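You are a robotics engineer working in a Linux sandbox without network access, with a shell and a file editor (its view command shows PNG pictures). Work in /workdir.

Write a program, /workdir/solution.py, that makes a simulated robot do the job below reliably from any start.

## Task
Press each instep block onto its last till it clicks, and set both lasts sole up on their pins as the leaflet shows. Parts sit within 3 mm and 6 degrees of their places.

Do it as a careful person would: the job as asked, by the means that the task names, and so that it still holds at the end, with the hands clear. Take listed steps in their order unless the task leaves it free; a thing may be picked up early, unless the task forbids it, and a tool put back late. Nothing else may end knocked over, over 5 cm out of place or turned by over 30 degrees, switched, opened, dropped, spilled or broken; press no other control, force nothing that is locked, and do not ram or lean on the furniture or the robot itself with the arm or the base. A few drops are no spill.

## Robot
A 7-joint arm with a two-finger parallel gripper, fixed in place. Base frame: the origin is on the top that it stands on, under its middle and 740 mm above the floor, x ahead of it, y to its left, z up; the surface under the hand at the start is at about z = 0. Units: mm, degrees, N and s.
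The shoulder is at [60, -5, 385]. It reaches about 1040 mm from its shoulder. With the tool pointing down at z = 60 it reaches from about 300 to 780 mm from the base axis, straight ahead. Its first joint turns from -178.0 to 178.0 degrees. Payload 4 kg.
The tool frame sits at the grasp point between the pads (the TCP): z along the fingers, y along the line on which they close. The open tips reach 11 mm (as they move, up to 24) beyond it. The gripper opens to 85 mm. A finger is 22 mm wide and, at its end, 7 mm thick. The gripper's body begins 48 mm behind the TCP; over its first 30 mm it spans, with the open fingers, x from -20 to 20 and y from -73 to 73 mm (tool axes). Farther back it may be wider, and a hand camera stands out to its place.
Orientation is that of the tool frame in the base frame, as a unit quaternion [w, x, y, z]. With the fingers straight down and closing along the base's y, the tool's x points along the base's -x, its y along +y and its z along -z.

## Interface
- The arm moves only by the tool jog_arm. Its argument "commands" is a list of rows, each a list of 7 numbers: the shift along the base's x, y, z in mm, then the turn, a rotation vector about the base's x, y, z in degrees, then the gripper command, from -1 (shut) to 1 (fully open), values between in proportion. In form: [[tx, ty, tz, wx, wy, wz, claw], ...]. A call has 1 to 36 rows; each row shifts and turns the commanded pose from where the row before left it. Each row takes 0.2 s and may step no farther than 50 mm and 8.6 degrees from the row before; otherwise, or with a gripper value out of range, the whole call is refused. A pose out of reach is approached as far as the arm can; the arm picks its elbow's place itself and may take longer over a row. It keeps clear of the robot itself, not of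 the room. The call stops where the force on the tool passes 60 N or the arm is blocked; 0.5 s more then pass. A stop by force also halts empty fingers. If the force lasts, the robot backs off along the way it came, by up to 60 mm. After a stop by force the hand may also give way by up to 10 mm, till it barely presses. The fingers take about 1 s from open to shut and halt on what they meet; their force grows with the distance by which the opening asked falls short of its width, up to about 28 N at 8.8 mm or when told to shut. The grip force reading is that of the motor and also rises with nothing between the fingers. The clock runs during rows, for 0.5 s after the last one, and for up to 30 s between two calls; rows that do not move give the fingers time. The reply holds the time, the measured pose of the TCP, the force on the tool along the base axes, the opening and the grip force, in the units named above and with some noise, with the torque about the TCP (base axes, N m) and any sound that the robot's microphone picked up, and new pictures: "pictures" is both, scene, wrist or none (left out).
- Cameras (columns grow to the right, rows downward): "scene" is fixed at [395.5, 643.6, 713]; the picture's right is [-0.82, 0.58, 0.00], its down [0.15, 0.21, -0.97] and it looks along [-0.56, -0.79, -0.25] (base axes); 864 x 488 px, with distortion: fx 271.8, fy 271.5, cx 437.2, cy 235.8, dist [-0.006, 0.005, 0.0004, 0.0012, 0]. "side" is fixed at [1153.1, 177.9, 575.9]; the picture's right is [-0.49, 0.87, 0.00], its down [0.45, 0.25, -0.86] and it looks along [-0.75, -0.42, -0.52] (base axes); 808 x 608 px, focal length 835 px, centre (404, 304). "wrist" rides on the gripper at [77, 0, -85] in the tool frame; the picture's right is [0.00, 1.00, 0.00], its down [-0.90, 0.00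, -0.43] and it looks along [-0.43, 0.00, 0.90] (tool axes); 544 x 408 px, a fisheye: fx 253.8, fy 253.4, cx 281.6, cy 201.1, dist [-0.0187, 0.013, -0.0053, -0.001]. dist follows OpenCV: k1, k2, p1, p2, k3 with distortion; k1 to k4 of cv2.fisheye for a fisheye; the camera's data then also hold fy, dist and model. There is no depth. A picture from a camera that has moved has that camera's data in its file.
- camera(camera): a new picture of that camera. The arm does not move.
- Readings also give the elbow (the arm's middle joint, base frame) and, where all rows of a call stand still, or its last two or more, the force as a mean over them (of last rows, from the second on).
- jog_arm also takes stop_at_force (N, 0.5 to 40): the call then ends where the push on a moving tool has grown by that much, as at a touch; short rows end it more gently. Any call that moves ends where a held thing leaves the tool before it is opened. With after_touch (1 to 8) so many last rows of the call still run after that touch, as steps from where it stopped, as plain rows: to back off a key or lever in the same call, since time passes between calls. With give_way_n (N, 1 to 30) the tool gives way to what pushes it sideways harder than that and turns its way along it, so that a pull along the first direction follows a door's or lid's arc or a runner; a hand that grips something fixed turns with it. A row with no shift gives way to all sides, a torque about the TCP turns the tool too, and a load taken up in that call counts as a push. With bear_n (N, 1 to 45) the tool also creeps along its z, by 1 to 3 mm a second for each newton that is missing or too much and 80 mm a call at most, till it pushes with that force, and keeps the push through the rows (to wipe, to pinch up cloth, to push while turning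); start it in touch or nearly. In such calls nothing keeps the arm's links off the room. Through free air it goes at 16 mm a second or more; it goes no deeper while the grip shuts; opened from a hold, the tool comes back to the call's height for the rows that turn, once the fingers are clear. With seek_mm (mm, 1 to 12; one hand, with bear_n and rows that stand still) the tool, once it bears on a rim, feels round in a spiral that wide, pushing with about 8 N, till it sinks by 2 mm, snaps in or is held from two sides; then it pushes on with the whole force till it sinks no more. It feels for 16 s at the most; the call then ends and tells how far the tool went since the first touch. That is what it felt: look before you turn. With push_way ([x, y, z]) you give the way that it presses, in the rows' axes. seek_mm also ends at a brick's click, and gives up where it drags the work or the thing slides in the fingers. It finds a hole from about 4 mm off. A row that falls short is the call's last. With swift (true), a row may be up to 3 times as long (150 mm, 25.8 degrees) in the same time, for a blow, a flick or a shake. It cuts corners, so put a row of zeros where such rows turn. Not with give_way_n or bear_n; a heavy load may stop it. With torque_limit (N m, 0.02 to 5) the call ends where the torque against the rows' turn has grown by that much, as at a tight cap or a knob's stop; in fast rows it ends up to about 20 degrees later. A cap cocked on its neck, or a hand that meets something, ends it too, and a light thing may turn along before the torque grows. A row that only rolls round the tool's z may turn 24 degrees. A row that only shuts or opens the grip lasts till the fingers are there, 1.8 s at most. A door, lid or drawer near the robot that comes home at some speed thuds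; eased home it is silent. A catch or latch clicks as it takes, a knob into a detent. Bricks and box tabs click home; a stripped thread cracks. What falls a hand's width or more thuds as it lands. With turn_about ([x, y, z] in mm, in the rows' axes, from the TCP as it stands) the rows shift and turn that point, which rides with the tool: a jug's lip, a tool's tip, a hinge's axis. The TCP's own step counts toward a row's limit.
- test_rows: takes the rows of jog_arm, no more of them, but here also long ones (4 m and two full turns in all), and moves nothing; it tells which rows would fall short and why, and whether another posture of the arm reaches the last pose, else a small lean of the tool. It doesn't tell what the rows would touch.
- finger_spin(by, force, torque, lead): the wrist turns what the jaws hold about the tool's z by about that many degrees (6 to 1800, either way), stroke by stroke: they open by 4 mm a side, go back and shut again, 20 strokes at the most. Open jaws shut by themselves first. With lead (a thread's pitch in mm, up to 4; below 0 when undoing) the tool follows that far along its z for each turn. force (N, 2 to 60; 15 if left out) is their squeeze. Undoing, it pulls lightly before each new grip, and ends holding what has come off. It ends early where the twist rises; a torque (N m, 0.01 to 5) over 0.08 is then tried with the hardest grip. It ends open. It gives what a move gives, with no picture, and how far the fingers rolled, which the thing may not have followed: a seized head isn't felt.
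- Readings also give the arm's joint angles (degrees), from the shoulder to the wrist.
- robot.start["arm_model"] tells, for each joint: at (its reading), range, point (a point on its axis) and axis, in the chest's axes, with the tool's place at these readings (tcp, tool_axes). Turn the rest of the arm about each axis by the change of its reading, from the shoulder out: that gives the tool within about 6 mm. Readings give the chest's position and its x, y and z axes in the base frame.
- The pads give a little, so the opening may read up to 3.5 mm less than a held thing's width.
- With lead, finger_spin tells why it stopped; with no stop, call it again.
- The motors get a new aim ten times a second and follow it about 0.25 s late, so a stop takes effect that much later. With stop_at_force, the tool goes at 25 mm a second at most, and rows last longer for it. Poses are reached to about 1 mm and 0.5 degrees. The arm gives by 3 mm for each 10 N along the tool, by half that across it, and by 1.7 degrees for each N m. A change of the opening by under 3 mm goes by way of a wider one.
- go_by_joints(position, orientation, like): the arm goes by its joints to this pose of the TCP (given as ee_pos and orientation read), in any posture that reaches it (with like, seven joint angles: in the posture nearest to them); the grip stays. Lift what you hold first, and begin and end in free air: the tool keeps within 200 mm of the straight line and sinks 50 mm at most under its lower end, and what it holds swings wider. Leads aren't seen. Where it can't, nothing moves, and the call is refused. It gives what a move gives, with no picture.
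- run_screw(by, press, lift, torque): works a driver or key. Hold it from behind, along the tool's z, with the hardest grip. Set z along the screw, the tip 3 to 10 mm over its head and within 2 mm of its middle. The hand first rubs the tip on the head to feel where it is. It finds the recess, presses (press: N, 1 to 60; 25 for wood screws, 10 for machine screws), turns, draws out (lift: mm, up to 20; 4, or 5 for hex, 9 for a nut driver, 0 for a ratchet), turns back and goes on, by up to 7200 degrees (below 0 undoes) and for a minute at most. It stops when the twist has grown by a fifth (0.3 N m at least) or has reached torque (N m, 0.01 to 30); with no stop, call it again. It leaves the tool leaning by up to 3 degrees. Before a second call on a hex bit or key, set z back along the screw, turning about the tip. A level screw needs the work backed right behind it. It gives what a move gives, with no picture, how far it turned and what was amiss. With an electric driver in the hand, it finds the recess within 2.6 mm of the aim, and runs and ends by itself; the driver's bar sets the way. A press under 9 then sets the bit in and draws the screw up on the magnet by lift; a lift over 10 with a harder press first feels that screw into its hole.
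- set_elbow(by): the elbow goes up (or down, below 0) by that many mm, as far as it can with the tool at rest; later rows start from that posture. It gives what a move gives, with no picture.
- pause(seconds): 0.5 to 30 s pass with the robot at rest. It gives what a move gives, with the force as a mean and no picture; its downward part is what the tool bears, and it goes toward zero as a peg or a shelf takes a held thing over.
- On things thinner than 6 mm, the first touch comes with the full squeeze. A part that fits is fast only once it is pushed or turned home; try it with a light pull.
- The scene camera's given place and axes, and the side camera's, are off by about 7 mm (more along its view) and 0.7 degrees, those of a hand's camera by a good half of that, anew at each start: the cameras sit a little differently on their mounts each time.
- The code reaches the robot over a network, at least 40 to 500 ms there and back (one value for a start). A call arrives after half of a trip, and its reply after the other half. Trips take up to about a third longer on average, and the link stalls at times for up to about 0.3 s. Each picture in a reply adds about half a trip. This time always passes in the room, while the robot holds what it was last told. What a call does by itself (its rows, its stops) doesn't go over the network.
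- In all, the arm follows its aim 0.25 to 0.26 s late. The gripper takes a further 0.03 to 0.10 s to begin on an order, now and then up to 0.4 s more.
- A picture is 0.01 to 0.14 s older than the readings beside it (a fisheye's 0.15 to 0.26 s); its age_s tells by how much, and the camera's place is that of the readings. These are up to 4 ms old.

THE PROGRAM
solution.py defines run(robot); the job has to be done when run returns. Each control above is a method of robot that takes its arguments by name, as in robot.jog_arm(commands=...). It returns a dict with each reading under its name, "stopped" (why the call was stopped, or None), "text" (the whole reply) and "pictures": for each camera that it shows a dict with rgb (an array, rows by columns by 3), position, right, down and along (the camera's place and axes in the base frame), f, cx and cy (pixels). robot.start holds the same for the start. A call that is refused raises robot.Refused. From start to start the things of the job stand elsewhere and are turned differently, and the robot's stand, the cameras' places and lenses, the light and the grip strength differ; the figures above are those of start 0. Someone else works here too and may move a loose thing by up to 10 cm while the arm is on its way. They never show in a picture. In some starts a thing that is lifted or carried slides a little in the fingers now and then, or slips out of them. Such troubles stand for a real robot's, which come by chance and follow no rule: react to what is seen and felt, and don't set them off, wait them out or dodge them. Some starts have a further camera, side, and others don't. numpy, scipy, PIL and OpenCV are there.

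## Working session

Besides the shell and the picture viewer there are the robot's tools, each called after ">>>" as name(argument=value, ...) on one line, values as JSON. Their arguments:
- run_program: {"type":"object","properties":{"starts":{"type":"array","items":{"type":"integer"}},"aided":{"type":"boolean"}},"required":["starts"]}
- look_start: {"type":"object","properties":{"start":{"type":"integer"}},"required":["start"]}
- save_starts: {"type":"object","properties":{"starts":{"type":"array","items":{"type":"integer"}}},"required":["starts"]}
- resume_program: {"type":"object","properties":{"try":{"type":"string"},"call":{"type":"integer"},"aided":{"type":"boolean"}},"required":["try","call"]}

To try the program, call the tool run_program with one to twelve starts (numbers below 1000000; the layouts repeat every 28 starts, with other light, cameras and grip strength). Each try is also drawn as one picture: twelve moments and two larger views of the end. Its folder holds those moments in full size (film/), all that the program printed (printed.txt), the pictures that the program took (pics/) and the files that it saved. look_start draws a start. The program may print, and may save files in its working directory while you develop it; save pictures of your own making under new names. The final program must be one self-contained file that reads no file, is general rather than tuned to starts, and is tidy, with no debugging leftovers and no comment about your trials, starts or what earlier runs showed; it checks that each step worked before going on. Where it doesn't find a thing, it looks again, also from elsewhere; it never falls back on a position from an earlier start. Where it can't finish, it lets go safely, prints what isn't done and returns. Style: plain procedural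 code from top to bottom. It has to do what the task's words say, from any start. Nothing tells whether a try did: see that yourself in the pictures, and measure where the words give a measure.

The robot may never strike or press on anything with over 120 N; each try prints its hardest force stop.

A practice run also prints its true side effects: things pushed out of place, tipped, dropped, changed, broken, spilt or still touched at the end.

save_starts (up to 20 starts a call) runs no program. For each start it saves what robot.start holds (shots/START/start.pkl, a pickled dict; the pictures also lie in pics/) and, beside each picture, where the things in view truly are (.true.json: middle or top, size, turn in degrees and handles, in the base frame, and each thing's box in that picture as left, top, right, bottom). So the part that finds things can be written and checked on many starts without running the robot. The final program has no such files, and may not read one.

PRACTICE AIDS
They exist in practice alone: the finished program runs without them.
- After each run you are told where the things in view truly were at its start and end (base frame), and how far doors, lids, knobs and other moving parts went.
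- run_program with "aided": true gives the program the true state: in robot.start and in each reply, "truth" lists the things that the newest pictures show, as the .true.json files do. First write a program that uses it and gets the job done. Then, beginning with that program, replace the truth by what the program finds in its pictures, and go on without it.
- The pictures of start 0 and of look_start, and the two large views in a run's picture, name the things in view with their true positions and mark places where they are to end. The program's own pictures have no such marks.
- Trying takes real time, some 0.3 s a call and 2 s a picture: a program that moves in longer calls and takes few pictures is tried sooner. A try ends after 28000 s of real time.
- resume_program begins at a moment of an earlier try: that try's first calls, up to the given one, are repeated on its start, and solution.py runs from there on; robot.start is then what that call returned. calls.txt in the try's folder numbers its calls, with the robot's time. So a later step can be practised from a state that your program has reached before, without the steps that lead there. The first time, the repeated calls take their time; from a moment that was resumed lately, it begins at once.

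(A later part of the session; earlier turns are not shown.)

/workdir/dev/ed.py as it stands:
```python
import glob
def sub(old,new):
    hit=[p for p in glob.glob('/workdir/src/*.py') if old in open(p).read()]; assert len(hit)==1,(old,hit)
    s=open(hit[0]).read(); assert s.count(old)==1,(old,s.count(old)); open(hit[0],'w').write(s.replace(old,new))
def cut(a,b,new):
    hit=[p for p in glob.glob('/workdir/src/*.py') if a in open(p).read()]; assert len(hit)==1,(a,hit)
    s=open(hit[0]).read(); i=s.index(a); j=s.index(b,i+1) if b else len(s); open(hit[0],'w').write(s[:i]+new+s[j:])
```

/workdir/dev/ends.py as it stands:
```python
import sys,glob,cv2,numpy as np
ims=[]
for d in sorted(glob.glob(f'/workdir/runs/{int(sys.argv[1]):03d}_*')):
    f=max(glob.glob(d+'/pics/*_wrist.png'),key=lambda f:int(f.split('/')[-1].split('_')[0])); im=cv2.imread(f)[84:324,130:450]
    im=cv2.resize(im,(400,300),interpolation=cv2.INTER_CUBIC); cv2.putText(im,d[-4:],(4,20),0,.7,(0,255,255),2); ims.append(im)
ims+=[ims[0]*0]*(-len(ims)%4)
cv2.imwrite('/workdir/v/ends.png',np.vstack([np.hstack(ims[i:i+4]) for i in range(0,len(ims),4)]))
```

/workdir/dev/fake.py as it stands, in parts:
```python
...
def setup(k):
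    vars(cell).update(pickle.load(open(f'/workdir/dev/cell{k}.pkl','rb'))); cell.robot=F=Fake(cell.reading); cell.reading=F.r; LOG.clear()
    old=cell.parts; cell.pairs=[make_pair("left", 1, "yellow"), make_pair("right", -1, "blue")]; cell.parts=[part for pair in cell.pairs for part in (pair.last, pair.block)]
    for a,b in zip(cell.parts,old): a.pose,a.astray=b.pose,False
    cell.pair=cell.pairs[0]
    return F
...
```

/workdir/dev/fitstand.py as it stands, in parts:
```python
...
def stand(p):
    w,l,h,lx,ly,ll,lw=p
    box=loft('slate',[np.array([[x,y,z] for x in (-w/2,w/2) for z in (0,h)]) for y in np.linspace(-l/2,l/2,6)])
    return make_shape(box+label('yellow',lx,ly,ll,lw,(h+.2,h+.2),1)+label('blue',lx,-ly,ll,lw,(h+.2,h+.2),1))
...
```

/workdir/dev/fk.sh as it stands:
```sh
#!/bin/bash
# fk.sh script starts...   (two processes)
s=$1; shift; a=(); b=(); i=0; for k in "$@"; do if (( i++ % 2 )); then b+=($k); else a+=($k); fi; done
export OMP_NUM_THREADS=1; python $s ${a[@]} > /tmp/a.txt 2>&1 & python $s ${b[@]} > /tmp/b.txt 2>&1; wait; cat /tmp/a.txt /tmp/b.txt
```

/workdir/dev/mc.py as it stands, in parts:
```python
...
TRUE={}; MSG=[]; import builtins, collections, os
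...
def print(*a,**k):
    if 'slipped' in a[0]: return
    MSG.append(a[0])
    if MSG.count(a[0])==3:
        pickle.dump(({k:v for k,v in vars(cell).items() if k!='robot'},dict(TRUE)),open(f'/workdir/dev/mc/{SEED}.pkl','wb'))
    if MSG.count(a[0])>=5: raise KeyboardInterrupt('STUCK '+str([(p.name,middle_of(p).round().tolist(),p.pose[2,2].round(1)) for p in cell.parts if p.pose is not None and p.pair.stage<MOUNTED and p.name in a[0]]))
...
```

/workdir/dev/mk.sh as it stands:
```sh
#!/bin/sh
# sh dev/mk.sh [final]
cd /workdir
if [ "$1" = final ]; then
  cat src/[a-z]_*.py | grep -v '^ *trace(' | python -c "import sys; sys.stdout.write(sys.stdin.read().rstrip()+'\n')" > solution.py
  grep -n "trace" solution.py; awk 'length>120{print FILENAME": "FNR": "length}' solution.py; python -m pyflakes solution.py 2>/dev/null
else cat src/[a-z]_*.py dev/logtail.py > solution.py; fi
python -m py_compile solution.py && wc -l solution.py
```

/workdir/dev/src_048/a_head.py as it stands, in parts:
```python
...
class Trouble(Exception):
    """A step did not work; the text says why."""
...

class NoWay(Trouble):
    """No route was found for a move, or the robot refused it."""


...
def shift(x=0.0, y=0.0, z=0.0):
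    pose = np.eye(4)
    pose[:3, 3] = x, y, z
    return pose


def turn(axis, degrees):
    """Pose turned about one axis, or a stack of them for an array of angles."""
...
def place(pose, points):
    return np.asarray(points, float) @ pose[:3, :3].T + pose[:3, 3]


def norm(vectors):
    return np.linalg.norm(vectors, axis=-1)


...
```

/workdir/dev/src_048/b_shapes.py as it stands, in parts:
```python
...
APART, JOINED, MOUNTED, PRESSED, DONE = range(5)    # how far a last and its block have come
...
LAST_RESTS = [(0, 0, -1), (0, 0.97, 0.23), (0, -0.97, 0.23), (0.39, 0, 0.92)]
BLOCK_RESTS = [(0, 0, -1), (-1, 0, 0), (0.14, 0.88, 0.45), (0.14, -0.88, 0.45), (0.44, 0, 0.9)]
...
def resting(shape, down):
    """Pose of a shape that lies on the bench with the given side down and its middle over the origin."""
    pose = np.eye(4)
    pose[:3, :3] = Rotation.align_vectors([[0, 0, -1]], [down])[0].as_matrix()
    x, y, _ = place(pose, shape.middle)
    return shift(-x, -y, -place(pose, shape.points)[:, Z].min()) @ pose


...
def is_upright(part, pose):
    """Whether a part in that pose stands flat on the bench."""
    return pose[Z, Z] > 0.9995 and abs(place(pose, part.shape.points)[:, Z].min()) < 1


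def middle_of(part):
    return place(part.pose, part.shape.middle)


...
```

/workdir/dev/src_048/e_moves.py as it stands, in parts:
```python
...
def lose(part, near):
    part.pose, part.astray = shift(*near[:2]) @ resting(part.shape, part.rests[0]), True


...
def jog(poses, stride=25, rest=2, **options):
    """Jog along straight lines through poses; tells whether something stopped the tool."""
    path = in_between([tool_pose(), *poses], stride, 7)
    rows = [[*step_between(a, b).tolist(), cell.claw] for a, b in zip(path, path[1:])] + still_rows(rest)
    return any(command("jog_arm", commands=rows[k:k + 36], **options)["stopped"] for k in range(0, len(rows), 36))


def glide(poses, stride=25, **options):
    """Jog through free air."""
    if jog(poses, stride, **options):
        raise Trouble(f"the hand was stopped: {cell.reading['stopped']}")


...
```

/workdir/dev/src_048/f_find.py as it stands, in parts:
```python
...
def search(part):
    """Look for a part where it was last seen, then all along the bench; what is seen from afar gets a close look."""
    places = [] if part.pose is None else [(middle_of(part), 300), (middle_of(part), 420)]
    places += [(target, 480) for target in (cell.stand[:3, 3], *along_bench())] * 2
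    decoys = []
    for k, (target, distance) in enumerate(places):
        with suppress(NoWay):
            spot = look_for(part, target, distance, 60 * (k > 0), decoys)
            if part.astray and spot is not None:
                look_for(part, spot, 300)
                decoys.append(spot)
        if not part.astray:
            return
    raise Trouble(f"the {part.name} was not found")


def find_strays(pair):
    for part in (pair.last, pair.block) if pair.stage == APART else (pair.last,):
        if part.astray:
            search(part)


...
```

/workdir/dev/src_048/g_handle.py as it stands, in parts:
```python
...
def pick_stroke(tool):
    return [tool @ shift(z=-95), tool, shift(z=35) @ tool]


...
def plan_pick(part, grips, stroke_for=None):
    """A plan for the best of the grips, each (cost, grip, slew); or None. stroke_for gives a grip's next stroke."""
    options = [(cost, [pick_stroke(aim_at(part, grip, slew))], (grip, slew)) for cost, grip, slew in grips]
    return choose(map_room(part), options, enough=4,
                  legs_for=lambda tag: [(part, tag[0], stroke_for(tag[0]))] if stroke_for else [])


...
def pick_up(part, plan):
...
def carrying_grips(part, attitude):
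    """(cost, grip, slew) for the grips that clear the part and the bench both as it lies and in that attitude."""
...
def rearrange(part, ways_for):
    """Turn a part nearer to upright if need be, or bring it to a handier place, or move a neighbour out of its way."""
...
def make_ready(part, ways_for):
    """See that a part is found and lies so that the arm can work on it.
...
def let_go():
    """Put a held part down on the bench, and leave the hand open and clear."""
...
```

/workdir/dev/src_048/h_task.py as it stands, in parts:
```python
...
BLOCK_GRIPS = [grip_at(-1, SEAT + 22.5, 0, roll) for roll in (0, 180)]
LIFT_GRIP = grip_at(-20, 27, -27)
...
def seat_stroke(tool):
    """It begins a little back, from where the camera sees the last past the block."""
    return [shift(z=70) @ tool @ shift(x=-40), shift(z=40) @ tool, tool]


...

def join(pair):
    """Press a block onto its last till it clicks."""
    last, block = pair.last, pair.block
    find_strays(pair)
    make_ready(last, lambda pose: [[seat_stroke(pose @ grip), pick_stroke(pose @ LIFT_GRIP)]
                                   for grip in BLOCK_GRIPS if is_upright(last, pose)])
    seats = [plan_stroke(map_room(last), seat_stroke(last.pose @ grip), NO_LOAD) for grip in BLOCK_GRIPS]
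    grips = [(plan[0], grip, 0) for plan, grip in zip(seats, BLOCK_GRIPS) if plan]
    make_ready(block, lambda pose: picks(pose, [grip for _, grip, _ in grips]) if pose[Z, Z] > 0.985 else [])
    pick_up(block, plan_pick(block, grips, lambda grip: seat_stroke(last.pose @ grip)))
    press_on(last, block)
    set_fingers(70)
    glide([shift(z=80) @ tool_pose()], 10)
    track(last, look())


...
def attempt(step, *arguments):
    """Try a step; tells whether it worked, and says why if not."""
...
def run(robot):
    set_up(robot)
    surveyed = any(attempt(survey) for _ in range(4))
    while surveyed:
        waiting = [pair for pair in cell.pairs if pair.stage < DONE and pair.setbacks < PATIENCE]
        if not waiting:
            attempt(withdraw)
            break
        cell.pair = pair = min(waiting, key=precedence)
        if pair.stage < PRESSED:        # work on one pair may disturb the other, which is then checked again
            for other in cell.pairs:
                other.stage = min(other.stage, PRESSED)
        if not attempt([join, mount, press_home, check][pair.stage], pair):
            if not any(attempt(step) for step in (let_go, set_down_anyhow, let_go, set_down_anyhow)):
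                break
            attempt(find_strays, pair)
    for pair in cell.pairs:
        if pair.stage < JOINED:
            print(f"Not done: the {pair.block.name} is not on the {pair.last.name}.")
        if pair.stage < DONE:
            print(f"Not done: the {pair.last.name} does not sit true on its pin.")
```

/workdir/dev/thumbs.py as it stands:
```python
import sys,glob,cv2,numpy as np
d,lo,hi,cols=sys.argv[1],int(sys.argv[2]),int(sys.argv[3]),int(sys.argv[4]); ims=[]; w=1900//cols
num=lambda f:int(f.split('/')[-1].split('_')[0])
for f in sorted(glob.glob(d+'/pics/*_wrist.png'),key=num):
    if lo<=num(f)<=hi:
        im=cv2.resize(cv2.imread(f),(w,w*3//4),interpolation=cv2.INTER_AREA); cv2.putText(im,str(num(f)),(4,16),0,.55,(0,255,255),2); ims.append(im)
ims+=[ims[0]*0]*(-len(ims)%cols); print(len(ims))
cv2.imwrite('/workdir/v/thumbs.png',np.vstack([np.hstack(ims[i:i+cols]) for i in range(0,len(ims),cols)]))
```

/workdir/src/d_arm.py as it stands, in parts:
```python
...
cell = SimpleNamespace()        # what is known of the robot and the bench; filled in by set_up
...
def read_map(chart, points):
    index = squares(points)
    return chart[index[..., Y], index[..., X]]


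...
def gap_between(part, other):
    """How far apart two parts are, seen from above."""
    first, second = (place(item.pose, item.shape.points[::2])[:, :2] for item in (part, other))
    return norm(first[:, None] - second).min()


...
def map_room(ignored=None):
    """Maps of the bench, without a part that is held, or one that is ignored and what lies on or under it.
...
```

View /workdir/v/thumbs.png

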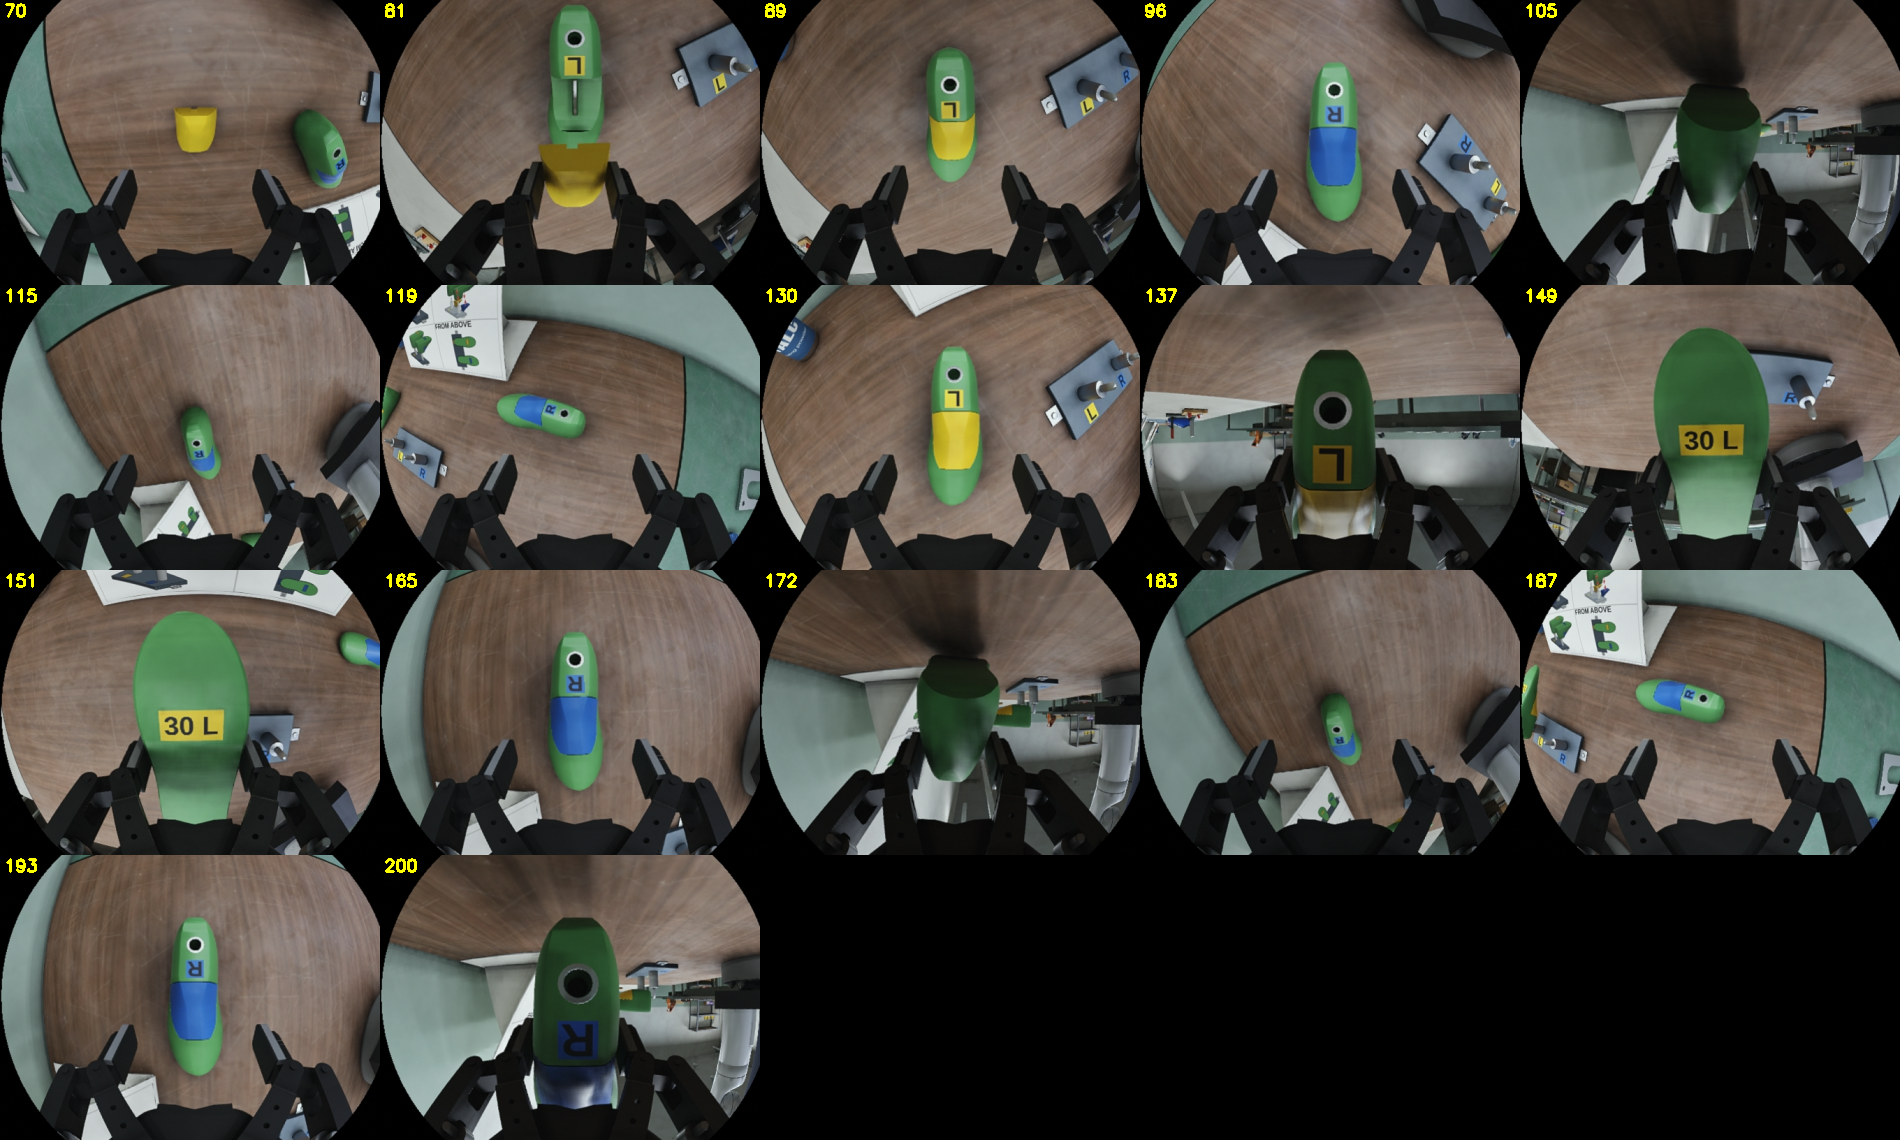

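```bash
cd /workdir; python - <<'E'
exec(open('dev/ed.py').read())
sub('''class NoWay(Trouble):''','''class NotFound(Trouble):
    """A search for a part came to nothing."""


class NoWay(Trouble):''')
sub('raise Trouble(f"the {part.name} was not found")','raise NotFound(f"the {part.name} was not found")')
sub('''    last, block = pair.last, pair.block
    find_strays(pair)
    make_ready(last, lambda pose: [[seat_stroke(pose @ grip), pick_stroke(pose @ LIFT_GRIP)]
                                   for grip in BLOCK_GRIPS if is_upright(last, pose)])
''','''    def ways_for(pose):
        return [[seat_stroke(pose @ grip), pick_stroke(pose @ LIFT_GRIP)]
                for grip in BLOCK_GRIPS if is_upright(last, pose)]

    last, block = pair.last, pair.block
    try:
        find_strays(pair)
    except NotFound:
        if last.astray:
            raise
        spot, block.pose = middle_of(last), None    # the block may be hidden there, so the last is moved
        rearrange(last, ways_for)
        lose(block, spot)
        find_strays(pair)
    make_ready(last, ways_for)
''')
E
cat > dev/k7.py <<'E'
# a block that cannot be seen till its last has been moved
import sys
_b=sys.argv; sys.argv=['k2']; exec(open('/workdir/dev/k1.py').read()); sys.argv=_b
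_fp=find_part
def find_part(part,*a):
    if 'block' in part.name and part.name in TRUE:
        if gap_between(SimpleNamespace(pose=TRUE[part.name],shape=part.shape),part.pair.last)<10: return None
    return _fp(part,*a)
for s in map(int,sys.argv[1:]):
    R=g=np.random.default_rng(s); SEED=s; P=0; TRUE.clear(); MSG.clear(); F=setup(s%28); F.__class__=Watch; t=time.time(); end='ok'
    pr=cell.pairs[s%2]; pr.last.pose=pr.block.pose=None; room=map_room(); rest=int(g.integers(4))
    while True:
        A=cell.stand@shift(g.uniform(-200,100),g.uniform(-300,300))@turn(Z,g.uniform(0,360)); pose=A@resting(pr.bare,LAST_RESTS[rest]); B=A@shift(0,60)@resting(pr.block.shape,BLOCK_RESTS[0])
        if min(read_map(room.space,place(pose,pr.bare.points)).min(),read_map(room.space,place(B,pr.block.shape.points)).min())>10: break
    pr.last.pose=pose; TRUE[pr.block.name]=B; lose(pr.block,A[:3,3])
    try: run(F)
    except KeyboardInterrupt as e: end=str(e)
    builtins.print(s,rest,end,[p.stage for p in cell.pairs],[l for l in LOG if l.startswith('move')],'calls',F.n,dict(collections.Counter(MSG)),'%.0fs'%(time.time()-t),flush=True)
E
(timeout 500 bash dev/fk.sh dev/k7.py $(seq 0 19)) >/dev/null; pkill -f dev/k7.py; cat /tmp/a.txt /tmp/b.txt | cut -c1-300
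```

```text
0 3 ok [4, 4] ['move left r616', 'move left r596'] calls 182 {} 9s
2 3 ok [4, 4] ['move left r363', 'move left r442'] calls 339 {'join: the yellow block was not found': 1, 'find_strays: the yellow block was not found': 1} 15s
4 2 ok [4, 4] ['move left r142', 'move left r354', 'move yellow br201'] calls 198 {} 10s
6 1 ok [4, 4] ['move left r608', 'move left r554', 'move left r554'] calls 498 {'join: the yellow block was not found': 2, 'find_strays: the yellow block was not found': 2} 19s
8 2 ok [4, 4] ['move left r259', 'move right r269', 'move blue br804', 'move left r351', 'move left r391', 'move yellow br273'] calls 519 {'join: the yellow block was not found': 2, 'find_strays: the yellow block was not found': 2} 27s
10 3 STUCK [('yellow block', [450.0, 290.0, 16.0], np.float64(1.0))] [0, 1] ['move right r256', 'move left r459', 'move left r481', 'move left r510', 'move left r481', 'move left r486'] calls 835 {'join: the yellow block was not found': 5, 'find_strays: the yellow block was not found': 4} 32s
12 2 ok [4, 4] ['move left r301', 'move yellow br258', 'move right r265'] calls 197 {} 11s
14 0 STUCK [('yellow block', [10.0, 450.0, 16.0], np.float64(1.0))] [0, 1] ['move blue br780', 'move left r459', 'move left r458', 'move left r419', 'move left r452', 'move left r452'] calls 818 {'join: the yellow block was not found': 5, 'find_strays: the yellow block was not found': 4} 32s
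16 2 ok [4, 4] ['move blue br832', 'move left r162', 'move left r481', 'move yellow br220'] calls 224 {} 12s
18 3 ok [4, 4] ['move left r642', 'move left r626'] calls 197 {} 9s
1 1 ok [4, 4] ['move right r248', 'move right r470', 'move yellow br263'] calls 200 {} 11s
3 3 ok [4, 4] ['move right r480', 'move left r760', 'move yellow br271', 'move right r470', 'move right r470'] calls 372 {'join: the blue block was not found': 1, 'find_strays: the blue block was not found': 1} 16s
5 2 ok [4, 4] ['move right r227', 'move yellow br241', 'move right r366'] calls 363 {'join: the blue block was not found': 1, 'find_strays: the blue block was not found': 1} 15s
7 3 ok [4, 4] ['move right r265', 'move right r353', 'move right r350', 'move blue br261'] calls 509 {'join: the blue block was not found': 2, 'find_strays: the blue block was not found': 2} 24s
9 1 ok [4, 4] ['move right r681', 'move blue br740'] calls 173 {} 9s
11 0 ok [4, 4] ['move right r562'] calls 165 {} 12s
13 3 STUCK [('blue block', [490.0, 330.0, 16.0], np.float64(1.0))] [1, 0] ['move right r581', 'move right r510', 'move right r510', 'move right r510', 'move right r542'] calls 774 {'join: the blue block was not found': 5, 'find_strays: the blue block was not found': 4} 29s
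15 3 ok [4, 4] ['move right r697', 'move right r570', 'move right r570'] calls 201 {} 12s
17 2 ok [4, 4] ['move right r341'] calls 168 {} 13s
19 2 ok [4, 4] ['move yellow br265', 'move right r197', 'move right r391', 'move blue br236'] calls 213 {} 11s
```

```bash
cd /workdir; python - <<'E'
exec(open('dev/ed.py').read())
cut('''    def ways_for(pose):
        return [[seat_stroke''','''    seats = [plan_stroke''','''    last, block = pair.last, pair.block
    try:
        find_strays(pair)
    except NotFound:
        if last.astray:
            raise
        uncover(block, last)
    make_ready(last, lambda pose: [[seat_stroke(pose @ grip), pick_stroke(pose @ LIFT_GRIP)]
                                   for grip in BLOCK_GRIPS if is_upright(last, pose)])
''')
sub('''def join(pair):''','''def uncover(block, last):
    """Put aside a last that may be hiding its block, and look for the block where the last lay."""
    spot, block.pose = middle_of(last), None
    pick_up(last, plan_pick(last, carrying_grips(last, last.pose)))
    lose(block, spot)
    let_go()
    find_strays(last.pair)


def join(pair):''')
E
(timeout 500 bash dev/fk.sh dev/k7.py $(seq 0 29)) >/dev/null; pkill -f dev/k7.py; cat /tmp/a.txt /tmp/b.txt | cut -c1-300
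```

```text
0 3 ok [4, 4] ['move left r482', 'move left r475'] calls 191 {} 9s
2 3 ok [4, 4] ['move left r486', 'move left r514'] calls 202 {} 11s
4 2 ok [4, 4] ['move left r339', 'move yellow br201'] calls 201 {} 10s
6 1 ok [4, 4] ['move left r435'] calls 181 {} 8s
8 2 ok [4, 4] ['move left r470', 'move yellow br273', 'move right r269', 'move blue br804'] calls 222 {} 13s
10 3 ok [4, 4] ['move right r256', 'move left r552', 'move left r552'] calls 225 {} 13s
12 2 ok [4, 4] ['move left r470', 'move yellow br258', 'move right r265'] calls 219 {} 14s
14 0 ok [4, 4] ['move blue br780', 'move right r433'] calls 212 {'mount: no room to turn the right last over': 1} 25s
16 2 ok [4, 4] ['move blue br832', 'move left r354', 'move left r381', 'move yellow br220'] calls 238 {} 13s
18 3 ok [4, 4] ['move left r486', 'move left r486'] calls 208 {} 10s
20 3 ok [4, 4] ['move right r689', 'move blue br274', 'move left r353', 'move left r353', 'move yellow br748'] calls 240 {} 13s
22 3 ok [4, 4] ['move left r575', 'move left r604'] calls 200 {} 11s
24 1 ok [4, 4] ['move left r542'] calls 188 {} 11s
26 3 ok [4, 4] ['move left r550', 'move left r630', 'move right r249', 'move blue br793'] calls 232 {} 15s
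28 2 ok [4, 4] ['move left r475', 'move yellow br257'] calls 188 {} 10s
1 1 ok [4, 4] ['move right r417', 'move right r470', 'move yellow br263'] calls 212 {} 11s
3 3 ok [4, 4] ['move right r633', 'move right r594', 'move right r590', 'move left r760', 'move yellow br271'] calls 245 {} 13s
5 2 ok [4, 4] ['move right r405', 'move right r455', 'move yellow br241'] calls 218 {} 11s
7 3 ok [4, 4] ['move right r658', 'move right r658', 'move blue br261'] calls 388 {'join: the blue block was not found': 1, 'find_strays: the blue block was not found': 1} 19s
9 1 ok [4, 4] ['move right r647', 'move blue br740'] calls 190 {} 10s
11 0 ok [4, 4] [] calls 169 {} 13s
13 3 ok [4, 4] ['move right r641', 'move right r621'] calls 533 {'join: the blue block was not found': 2, 'find_strays: the blue block was not found': 2} 23s
15 3 ok [4, 4] ['move right r530', 'move right r530'] calls 201 {} 13s
17 2 ok [4, 4] ['move right r530'] calls 180 {} 15s
19 2 ok [4, 4] ['move yellow br265', 'move right r391', 'move blue br236'] calls 209 {} 12s
21 1 ok [4, 4] ['move right r510'] calls 180 {} 9s
23 0 ok [4, 4] ['move blue br191', 'move yellow br246'] calls 188 {} 13s
25 2 ok [4, 4] ['move yellow br254', 'move right r361', 'move right r400', 'move blue br163'] calls 226 {} 13s
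27 0 ok [4, 4] ['move yellow br240', 'move blue br240'] calls 175 {} 16s
29 3 ok [4, 4] ['move yellow br263', 'move right r509', 'move right r537'] calls 215 {} 12s
```

```bash
cd /workdir; bash dev/fk.sh dev/fake.py $(seq 0 27) | sort -n | sed 's/ L[0-9]*\/[0-9]*//g; s/ move [a-z]* b*r[0-9]*/ m/g'; sh dev/mk.sh final; rm -rf dev/src_049; cp -r src dev/src_049; cp solution.py dev/solution_049.py
```

```text
0 -153 -153 calls 88 gj 16 top 0 carry 2809 off 0 margin 19  5s
1 m -153 -153 calls 111 gj 26 top 0 carry 3290 off 0 margin 10  6s
2 m -153 -153 calls 111 gj 26 top 0 carry 2954 off 0 margin 13  7s
3 m m -153 -153 calls 119 gj 24 top 0 carry 3587 off 0 margin 13  7s
4 m -153 -153 calls 115 gj 30 top 0 carry 3123 off 0 margin 8  7s
5 m m -153 -153 calls 122 gj 26 top 0 carry 3446 off 0 margin 11  7s
6 m -153 -153 calls 105 gj 20 top 0 carry 2968 off 0 margin 6  6s
7 m m -153 -153 calls 123 gj 29 top 0 carry 3082 off 0 margin 16  7s
8 m m DRAG search -153 -153 calls 118 gj 26 top 0 carry 3081 off 0 margin 13  7s
9 -153 -153 calls 88 gj 15 top 0 carry 2792 off 0 margin 11  5s
10 m m m -153 -153 calls 135 gj 31 top 0 carry 3407 off 0 margin 10  8s
11 m -153 -153 calls 102 gj 21 top 0 carry 2857 off 0 margin 10  11s
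12 m -153 -153 calls 111 gj 25 top 0 carry 2893 off 0 margin 8  7s
13 m m -153 -153 calls 128 gj 33 top 0 carry 3757 off 0 margin 8  8s
14 m m JOINTS -153 JOINTS -153 calls 129 gj 35 top 189 carry 3392 off 0 margin 8  16s
15 m m -153 -153 calls 116 gj 21 top 0 carry 4080 off 0 margin 6  11s
16 m m -153 -153 calls 116 gj 21 top 0 carry 3678 off 0 margin 10  7s
17 -153 -153 calls 97 gj 21 top 0 carry 3453 off 0 margin 14  10s
18 m m -153 -153 calls 123 gj 26 top 0 carry 3554 off 0 margin 6  7s
19 m m -153 -153 calls 120 gj 24 top 0 carry 3679 off 0 margin 9  7s
20 m m m m -153 -153 calls 154 gj 38 top 0 carry 3350 off 0 margin 13  9s
21 m m -153 -153 calls 115 gj 22 top 0 carry 2922 off 0 margin 15  7s
22 -153 -153 calls 88 gj 16 top 0 carry 2955 off 0 margin 13  5s
23 m m -153 -153 calls 126 gj 29 top 0 carry 3439 off 0 margin 8  11s
24 m -153 -153 calls 106 gj 21 top 0 carry 3306 off 0 margin 10  7s
25 m m m -153 -153 calls 135 gj 29 top 0 carry 4390 off 0 margin 11  8s
26 m m m -153 -153 calls 143 gj 36 top 0 carry 4009 off 0 margin 9  10s
27 m -153 -153 calls 100 gj 16 top 0 carry 4149 off 0 margin 10  9s
1850 solution.py
```

>>> run_program(starts=[7112,7113,7114,7115,7116,7117,7118,7119,7120,7121,7122,7126])

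```text
start 7112: the program ran to its end; ended at 361 s after 144 calls; force stops 0; side effects: none; picture: runs/049_start7112/film.png
truly, at the start (base frame, mm): left last middle [606.0, -241.0, 34.0], turned 42.0 degrees; right last middle [76.0, -513.0, 34.0], turned 45.0 degrees; yellow instep block middle [346.0, -360.0, 16.0], turned -105.0 degrees; blue instep block middle [747.0, -210.0, 16.0], turned -176.0 degrees; last leaflet middle [431.0, -528.0, 133.0], turned 179.0 degrees
truly, at the end (base frame, mm): left last middle [415.0, -313.0, 87.0], turned 1.0 degrees; right last middle [296.0, -313.0, 87.0], turned 0.0 degrees; yellow instep block middle [414.0, -318.0, 68.0], turned 1.0 degrees; blue instep block middle [297.0, -318.0, 68.0], turned 0.0 degrees; last leaflet middle [431.0, -528.0, 133.0], turned 179.0 degrees

start 7113: the program ran to its end; ended at 566 s after 233 calls; force stops 0; side effects: none; picture: runs/049_start7113/film.png
truly, at the start (base frame, mm): left last middle [525.0, 200.0, 34.0], turned 69.0 degrees; right last middle [333.0, -152.0, 34.0], turned -62.0 degrees; yellow instep block middle [168.0, -240.0, 16.0], turned -115.0 degrees; blue instep block middle [511.0, 19.0, 16.0], turned 137.0 degrees; last leaflet middle [555.0, -192.0, 133.0], turned -134.0 degrees
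truly, at the end (base frame, mm): left last middle [444.0, 73.0, 87.0], turned 45.0 degrees; right last middle [360.0, -11.0, 87.0], turned 46.0 degrees; yellow instep block middle [447.0, 68.0, 68.0], turned 45.0 degrees; blue instep block middle [365.0, -15.0, 68.0], turned 46.0 degrees
mount: the right last slipped out of the fingers
mount: the left last slipped out of the fingers
mount: the left last slipped out of the fingers

start 7114: the program ran to its end; ended at 463 s after 191 calls; force stops 0; side effects: none; picture: runs/049_start7114/film.png
truly, at the start (base frame, mm): left last middle [520.0, 57.0, 34.0], turned -130.0 degrees; right last middle [264.0, -285.0, 34.0], turned -50.0 degrees; yellow instep block middle [42.0, -226.0, 16.0], turned 6.0 degrees; blue instep block middle [539.0, 247.0, 16.0], turned -111.0 degrees
truly, at the end (base frame, mm): left last middle [409.0, -33.0, 87.0], turned 45.0 degrees; right last middle [324.0, -118.0, 87.0], turned 45.0 degrees; yellow instep block middle [412.0, -38.0, 68.0], turned 45.0 degrees; blue instep block middle [329.0, -121.0, 68.0], turned 45.0 degrees; last leaflet middle [562.0, -251.0, 133.0], turned -134.0 degrees

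start 7115: the program ran to its end; ended at 1213 s after 480 calls; force stops 0; side effects: none; picture: runs/049_start7115/film.png
truly, at the start (base frame, mm): left last middle [717.0, -383.0, 34.0], turned 87.0 degrees; right last middle [213.0, -330.0, 34.0], turned -51.0 degrees; yellow instep block middle [4.0, -266.0, 16.0], turned 141.0 degrees; blue instep block middle [721.0, -175.0, 16.0], turned -40.0 degrees
truly, at the end (base frame, mm): left last middle [415.0, -263.0, 87.0], turned 0.0 degrees; right last middle [295.0, -263.0, 87.0], turned -1.0 degrees; yellow instep block middle [414.0, -268.0, 68.0], turned 0.0 degrees; blue instep block middle [296.0, -268.0, 68.0], turned -1.0 degrees; last leaflet middle [355.0, -534.0, 133.0], turned -180.0 degrees
join: the left last slid in the fingers
mount: the left last cannot be made out in the fingers
mount: the left last slipped out of the fingers
mount: the left last slid in the fingers
let_go: the yellow block popped off its last
mount: the left last slipped out of the fingers
mount: the left last slipped out of the fingers
mount: the left last slid in the fingers
mount: the left last slipped out of the fingers

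start 7116: the program ran to its end; ended at 541 s after 212 calls; force stops 0; side effects: none; picture: runs/049_start7116/film.png
truly, at the start (base frame, mm): left last middle [353.0, 145.0, 34.0], turned 168.0 degrees; right last middle [689.0, -185.0, 34.0], turned 127.0 degrees; yellow instep block middle [694.0, -330.0, 16.0], turned -170.0 degrees; blue instep block middle [473.0, 54.0, 16.0], turned -75.0 degrees; last leaflet middle [692.0, 134.0, 133.0], turned -45.0 degrees
truly, at the end (base frame, mm): left last middle [459.0, -17.0, 87.0], turned 135.0 degrees; right last middle [543.0, -100.0, 87.0], turned 136.0 degrees; yellow instep block middle [464.0, -13.0, 68.0], turned 134.0 degrees; blue instep block middle [546.0, -95.0, 68.0], turned 136.0 degrees; last leaflet middle [692.0, 134.0, 133.0], turned -45.0 degrees
join: the fingers missed the blue block

start 7117: the program ran to its end; ended at 1038 s after 432 calls; force stops 0; side effects: none; picture: runs/049_start7117/film.png
truly, at the start (base frame, mm): left last middle [484.0, 244.0, 34.0], turned -65.0 degrees; right last middle [305.0, -126.0, 34.0], turned 71.0 degrees; yellow instep block middle [8.0, -236.0, 16.0], turned -63.0 degrees; blue instep block middle [542.0, 142.0, 16.0], turned 55.0 degrees; last leaflet middle [558.0, -197.0, 133.0], turned -135.0 degrees
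truly, at the end (base frame, mm): left last middle [410.0, 38.0, 87.0], turned 46.0 degrees; right last middle [324.0, -47.0, 87.0], turned 45.0 degrees; yellow instep block middle [413.0, 34.0, 68.0], turned 46.0 degrees; blue instep block middle [329.0, -50.0, 68.0], turned 45.0 degrees
join: the blue block slipped out of the fingers
mount: the yellow block popped off its last
join: the hand was stopped: stopped in row 7: the force on the tool changed by as much as was asked; the commanded pose now lies on the row's line, as far along as the tool got
join: the hand was stopped: stopped in row 7: the force on the tool changed by as much as was asked; the commanded pose now lies on the row's line, as far along as the tool got
join: the hand was stopped: stopped in row 6: the force on the tool changed by as much as was asked; the commanded pose now lies on the row's line, as far along as the tool got
join: the left last is no longer where it was
mount: the right last slipped out of the fingers
mount: the left last slid in the fingers

start 7118: the program ran to its end; ended at 1064 s after 451 calls; force stops 0; side effects: none; picture: runs/049_start7118/film.png
truly, at the start (base frame, mm): left last middle [793.0, -322.0, 34.0], turned -114.0 degrees; right last middle [241.0, -358.0, 34.0], turned -147.0 degrees; yellow instep block middle [102.0, -281.0, 16.0], turned 119.0 degrees; blue instep block middle [397.0, -362.0, 16.0], turned -116.0 degrees
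truly, at the end (base frame, mm): left last middle [516.0, -313.0, 87.0], turned 1.0 degrees; right last middle [397.0, -313.0, 87.0], turned 1.0 degrees; yellow instep block middle [515.0, -318.0, 68.0], turned 0.0 degrees; blue instep block middle [398.0, -318.0, 68.0], turned 1.0 degrees
join: the blue block slipped out of the fingers
join: the fingers missed the yellow block
mount: the right last slipped out of the fingers
mount: the right last slid in the fingers
mount: the left last slipped out of the fingers
mount: the left last slipped out of the fingers
mount: the left last slipped out of the fingers
mount: the left last slipped out of the fingers
mount: the left last slipped out of the fingers

start 7119: the program ran to its end; ended at 594 s after 221 calls; force stops 0; side effects: none; picture: runs/049_start7119/film.png
truly, at the start (base frame, mm): left last middle [624.0, 18.0, 34.0], turned 64.0 degrees; right last middle [333.0, -247.0, 34.0], turned 52.0 degrees; yellow instep block middle [104.0, -354.0, 16.0], turned -45.0 degrees; blue instep block middle [818.0, -247.0, 16.0], turned -139.0 degrees
truly, at the end (base frame, mm): left last middle [515.0, -213.0, 87.0], turned -1.0 degrees; right last middle [396.0, -213.0, 87.0], turned 0.0 degrees; yellow instep block middle [513.0, -218.0, 68.0], turned -1.0 degrees; blue instep block middle [398.0, -218.0, 68.0], turned 1.0 degrees; last leaflet middle [461.0, -460.0, 133.0], turned -177.0 degrees
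join: the right last is no longer where it was

start 7120: the program ran to its end; ended at 662 s after 236 calls; force stops 0; side effects: none; picture: runs/049_start7120/film.png
truly, at the start (base frame, mm): left last middle [694.0, -278.0, 34.0], turned 23.0 degrees; right last middle [96.0, -268.0, 34.0], turned 11.0 degrees; yellow instep block middle [419.0, -310.0, 16.0], turned -47.0 degrees; blue instep block middle [853.0, -134.0, 16.0], turned -10.0 degrees
truly, at the end (base frame, mm): left last middle [515.0, -263.0, 87.0], turned 1.0 degrees; right last middle [395.0, -263.0, 87.0], turned 0.0 degrees; yellow instep block middle [514.0, -268.0, 68.0], turned 1.0 degrees; blue instep block middle [396.0, -268.0, 68.0], turned -1.0 degrees; last leaflet middle [458.0, -523.0, 133.0], turned -180.0 degrees

start 7121: the program ran to its end; ended at 375 s after 153 calls; force stops 0; side effects: none; picture: runs/049_start7121/film.png
truly, at the start (base frame, mm): left last middle [532.0, -213.0, 34.0], turned 7.0 degrees; right last middle [217.0, -368.0, 34.0], turned -113.0 degrees; yellow instep block middle [12.0, -298.0, 16.0], turned -76.0 degrees; blue instep block middle [644.0, -317.0, 16.0], turned -76.0 degrees; last leaflet middle [386.0, -571.0, 133.0], turned -179.0 degrees
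truly, at the end (base frame, mm): left last middle [415.0, -313.0, 87.0], turned 0.0 degrees; right last middle [295.0, -313.0, 87.0], turned 0.0 degrees; yellow instep block middle [414.0, -318.0, 68.0], turned 0.0 degrees; blue instep block middle [297.0, -318.0, 68.0], turned 0.0 degrees; last leaflet middle [386.0, -571.0, 133.0], turned -179.0 degrees

start 7122: the program ran to its end; ended at 504 s after 214 calls; force stops 0; side effects: none; picture: runs/049_start7122/film.png
truly, at the start (base frame, mm): left last middle [674.0, 227.0, 34.0], turned -11.0 degrees; right last middle [292.0, -110.0, 34.0], turned 125.0 degrees; yellow instep block middle [128.0, -243.0, 16.0], turned 145.0 degrees; blue instep block middle [546.0, 127.0, 16.0], turned -10.0 degrees
truly, at the end (base frame, mm): left last middle [444.0, 73.0, 87.0], turned 45.0 degrees; right last middle [360.0, -12.0, 87.0], turned 45.0 degrees; yellow instep block middle [447.0, 68.0, 68.0], turned 45.0 degrees; blue instep block middle [364.0, -15.0, 68.0], turned 45.0 degrees; last leaflet middle [527.0, -189.0, 133.0], turned -137.0 degrees

start 7126: the program ran to its end; ended at 510 s after 212 calls; force stops 0; side effects: none; picture: runs/049_start7126/film.png
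truly, at the start (base frame, mm): left last middle [275.0, 663.0, 34.0], turned -92.0 degrees; right last middle [333.0, 370.0, 34.0], turned -34.0 degrees; yellow instep block middle [41.0, 310.0, 16.0], turned -82.0 degrees; blue instep block middle [549.0, 607.0, 16.0], turned -2.0 degrees
truly, at the end (base frame, mm): left last middle [338.0, 462.0, 87.0], turned 45.0 degrees; right last middle [253.0, 377.0, 87.0], turned 45.0 degrees; yellow instep block middle [341.0, 457.0, 68.0], turned 45.0 degrees; blue instep block middle [258.0, 374.0, 68.0], turned 45.0 degrees; last leaflet middle [489.0, 252.0, 133.0], turned -133.0 degrees
```

```bash
cd /workdir; python dev/ends.py 49; cp -r runs/049_start7117 dev/keep/; python dev/thumbs.py runs/049_start7117 150 400 8
```

```text
40
```

View /workdir/v/ends.png

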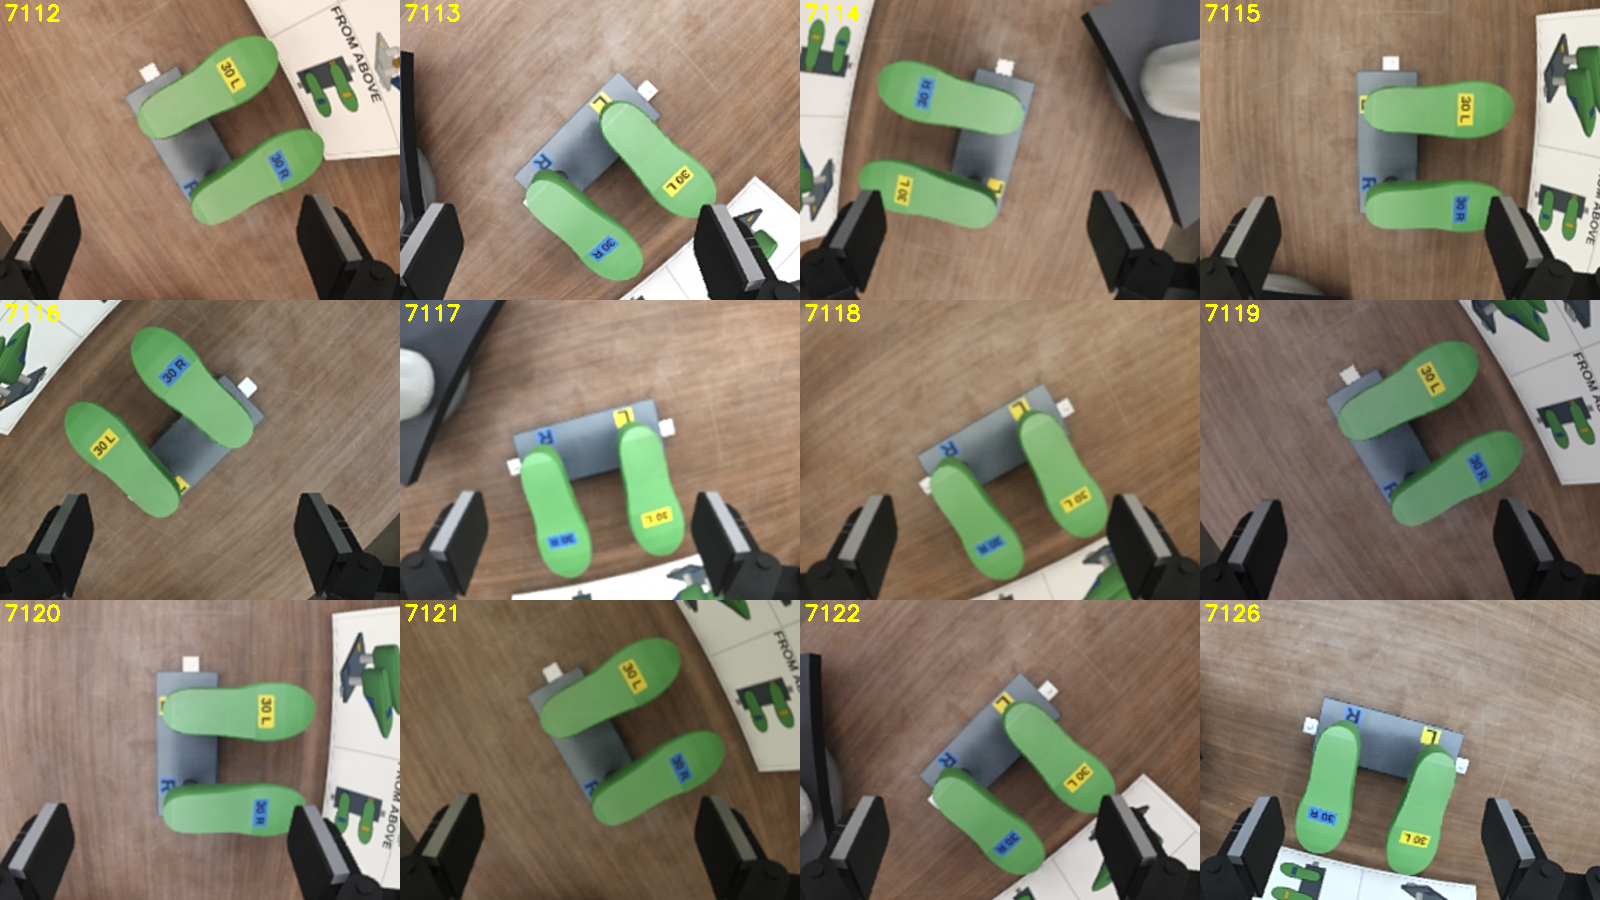

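View /workdir/v/thumbs.png

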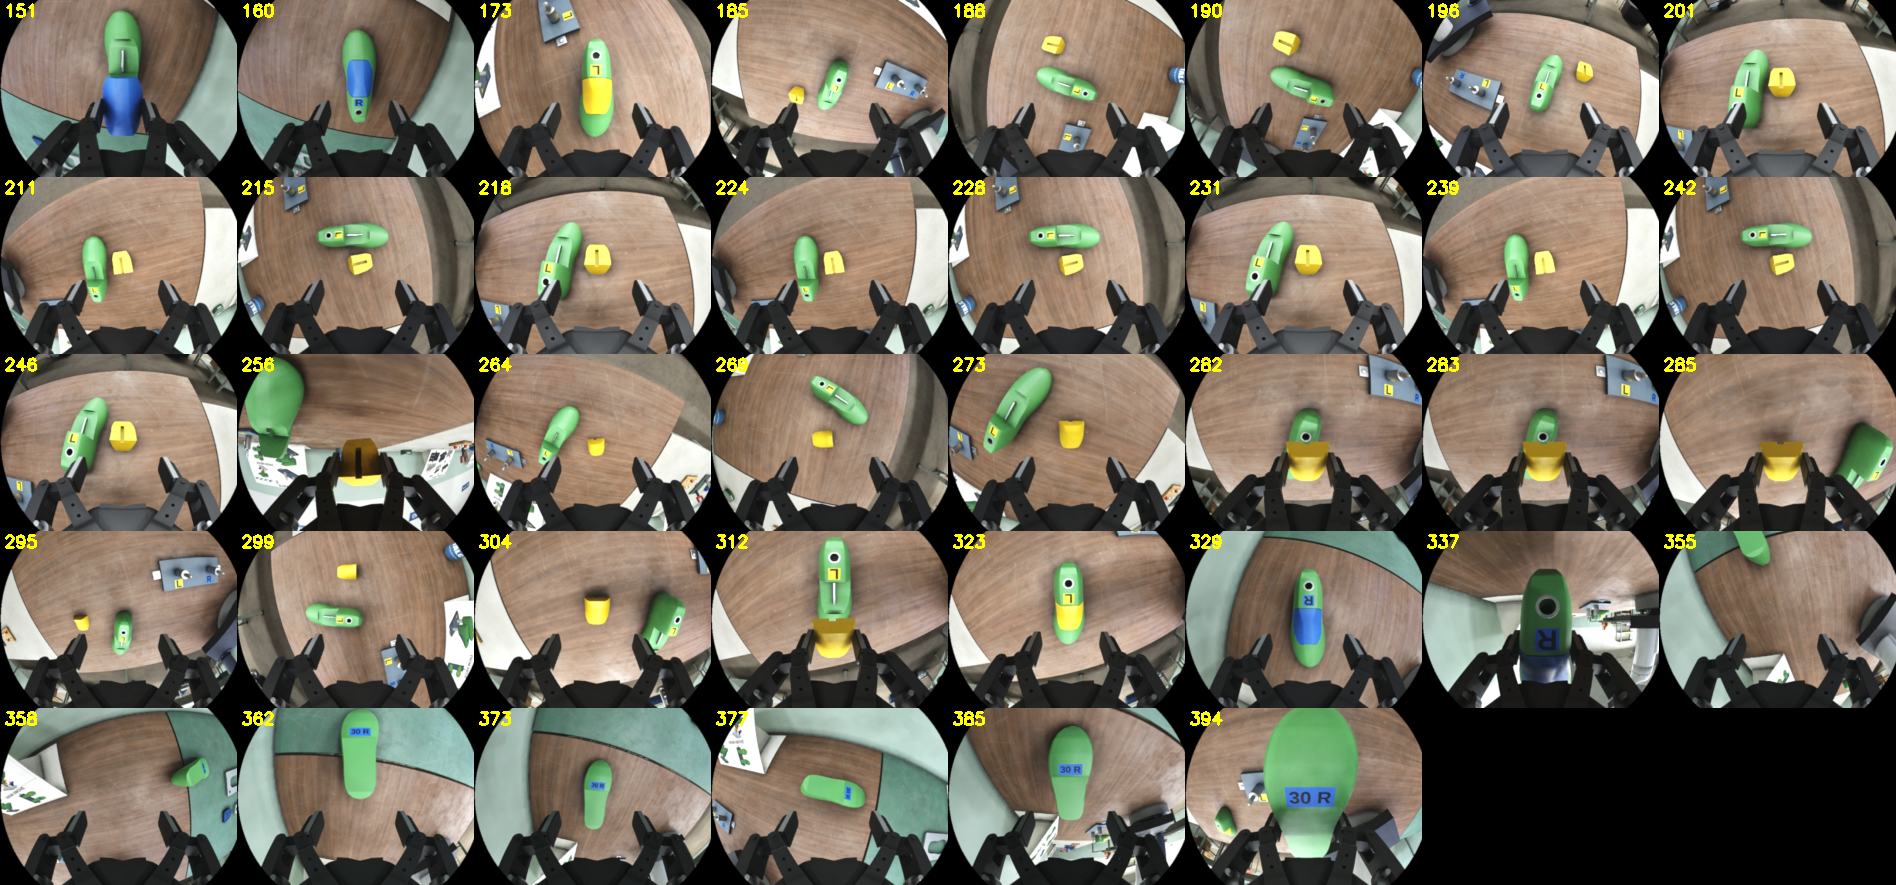

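```bash
cd /workdir; python - <<'E'
exec(open('dev/ed.py').read())
sub('''    """Jog through free air."""
    if jog(poses, stride, **options):
''','''    """Jog through free air; if something is in the way, the loose parts near by are to be looked for afresh."""
    if jog(poses, stride, **options):
        for part in cell.parts:
            if not part.astray and part is not cell.held and part.pair.stage < MOUNTED:
                part.astray = norm(middle_of(part) - cell.reading["ee_pos"]) < 220
''')
sub('''            attempt(find_strays, pair)
''','''            for other in waiting:
                attempt(find_strays, other)
''')
E
grep -n "astray" src/*.py | cut -c1-170; sh dev/mk.sh
```

```text
src/b_shapes.py:94:    """A loose part; astray means that its pose is only a hint of where to look for it."""
src/b_shapes.py:96:                           holds=holds, pose=None, astray=True)
src/e_moves.py:4:    part.pose, part.astray = shift(*near[:2]) @ resting(part.shape, part.rests[0]), True
src/e_moves.py:8:    pair.stage, pair.last.shape, pair.block.pose, pair.block.astray = JOINED, pair.whole, None, True
src/e_moves.py:65:            if not part.astray and part is not cell.held and part.pair.stage < MOUNTED:
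src/e_moves.py:66:                part.astray = norm(middle_of(part) - cell.reading["ee_pos"]) < 220
src/f_find.py:90:               for other in cell.parts if other is not part and not other.astray
src/f_find.py:93:    if part is part.pair.block and not part.pair.last.astray:
src/f_find.py:134:    part.pose, part.astray = pose, False
src/f_find.py:152:        pair.block.pose, pair.block.astray = pose, False
src/f_find.py:186:        part.pose, part.astray, part.pair.stage = on_pin(part.pair), False, MOUNTED
src/f_find.py:208:            if part.astray and spot is not None:
src/f_find.py:211:        if not part.astray:
src/f_find.py:218:        if part.astray:
src/f_find.py:232:        part.astray = True
src/f_find.py:265:    cell.grip, part.astray = inverse(pose) @ tool if seen else cell.grip, not seen
src/g_handle.py:38:    cell.held, cell.grip, part.astray = part, grip, False
src/g_handle.py:47:    tool, part.astray = aim_at(part, grip, slew), True
src/g_handle.py:79:    cell.held.pose, cell.held.astray, cell.held = pose, True, None
src/g_handle.py:93:            if part.astray and part.pose is not None and part is not cell.held:
src/g_handle.py:113:    part.astray = not is_upright(part, pose)
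src/g_handle.py:231:        if other.astray and gap_between(part, other) < 80:
src/g_handle.py:235:    part.astray = True
src/g_handle.py:251:        if part.astray:
src/g_handle.py:264:    if part and not part.astray and measure_grip(look()):
src/h_task.py:64:        if last.astray:
src/h_task.py:179:        pair.stage, pair.last.astray = JOINED, True
src/h_task.py:197:        pair.stage, last.astray = JOINED, True
src/h_task.py:259:    distance = np.inf if pair.last.astray else norm(middle_of(pair.last) - place(cell.stand, [100, 0, 0]))
1918 solution.py
```

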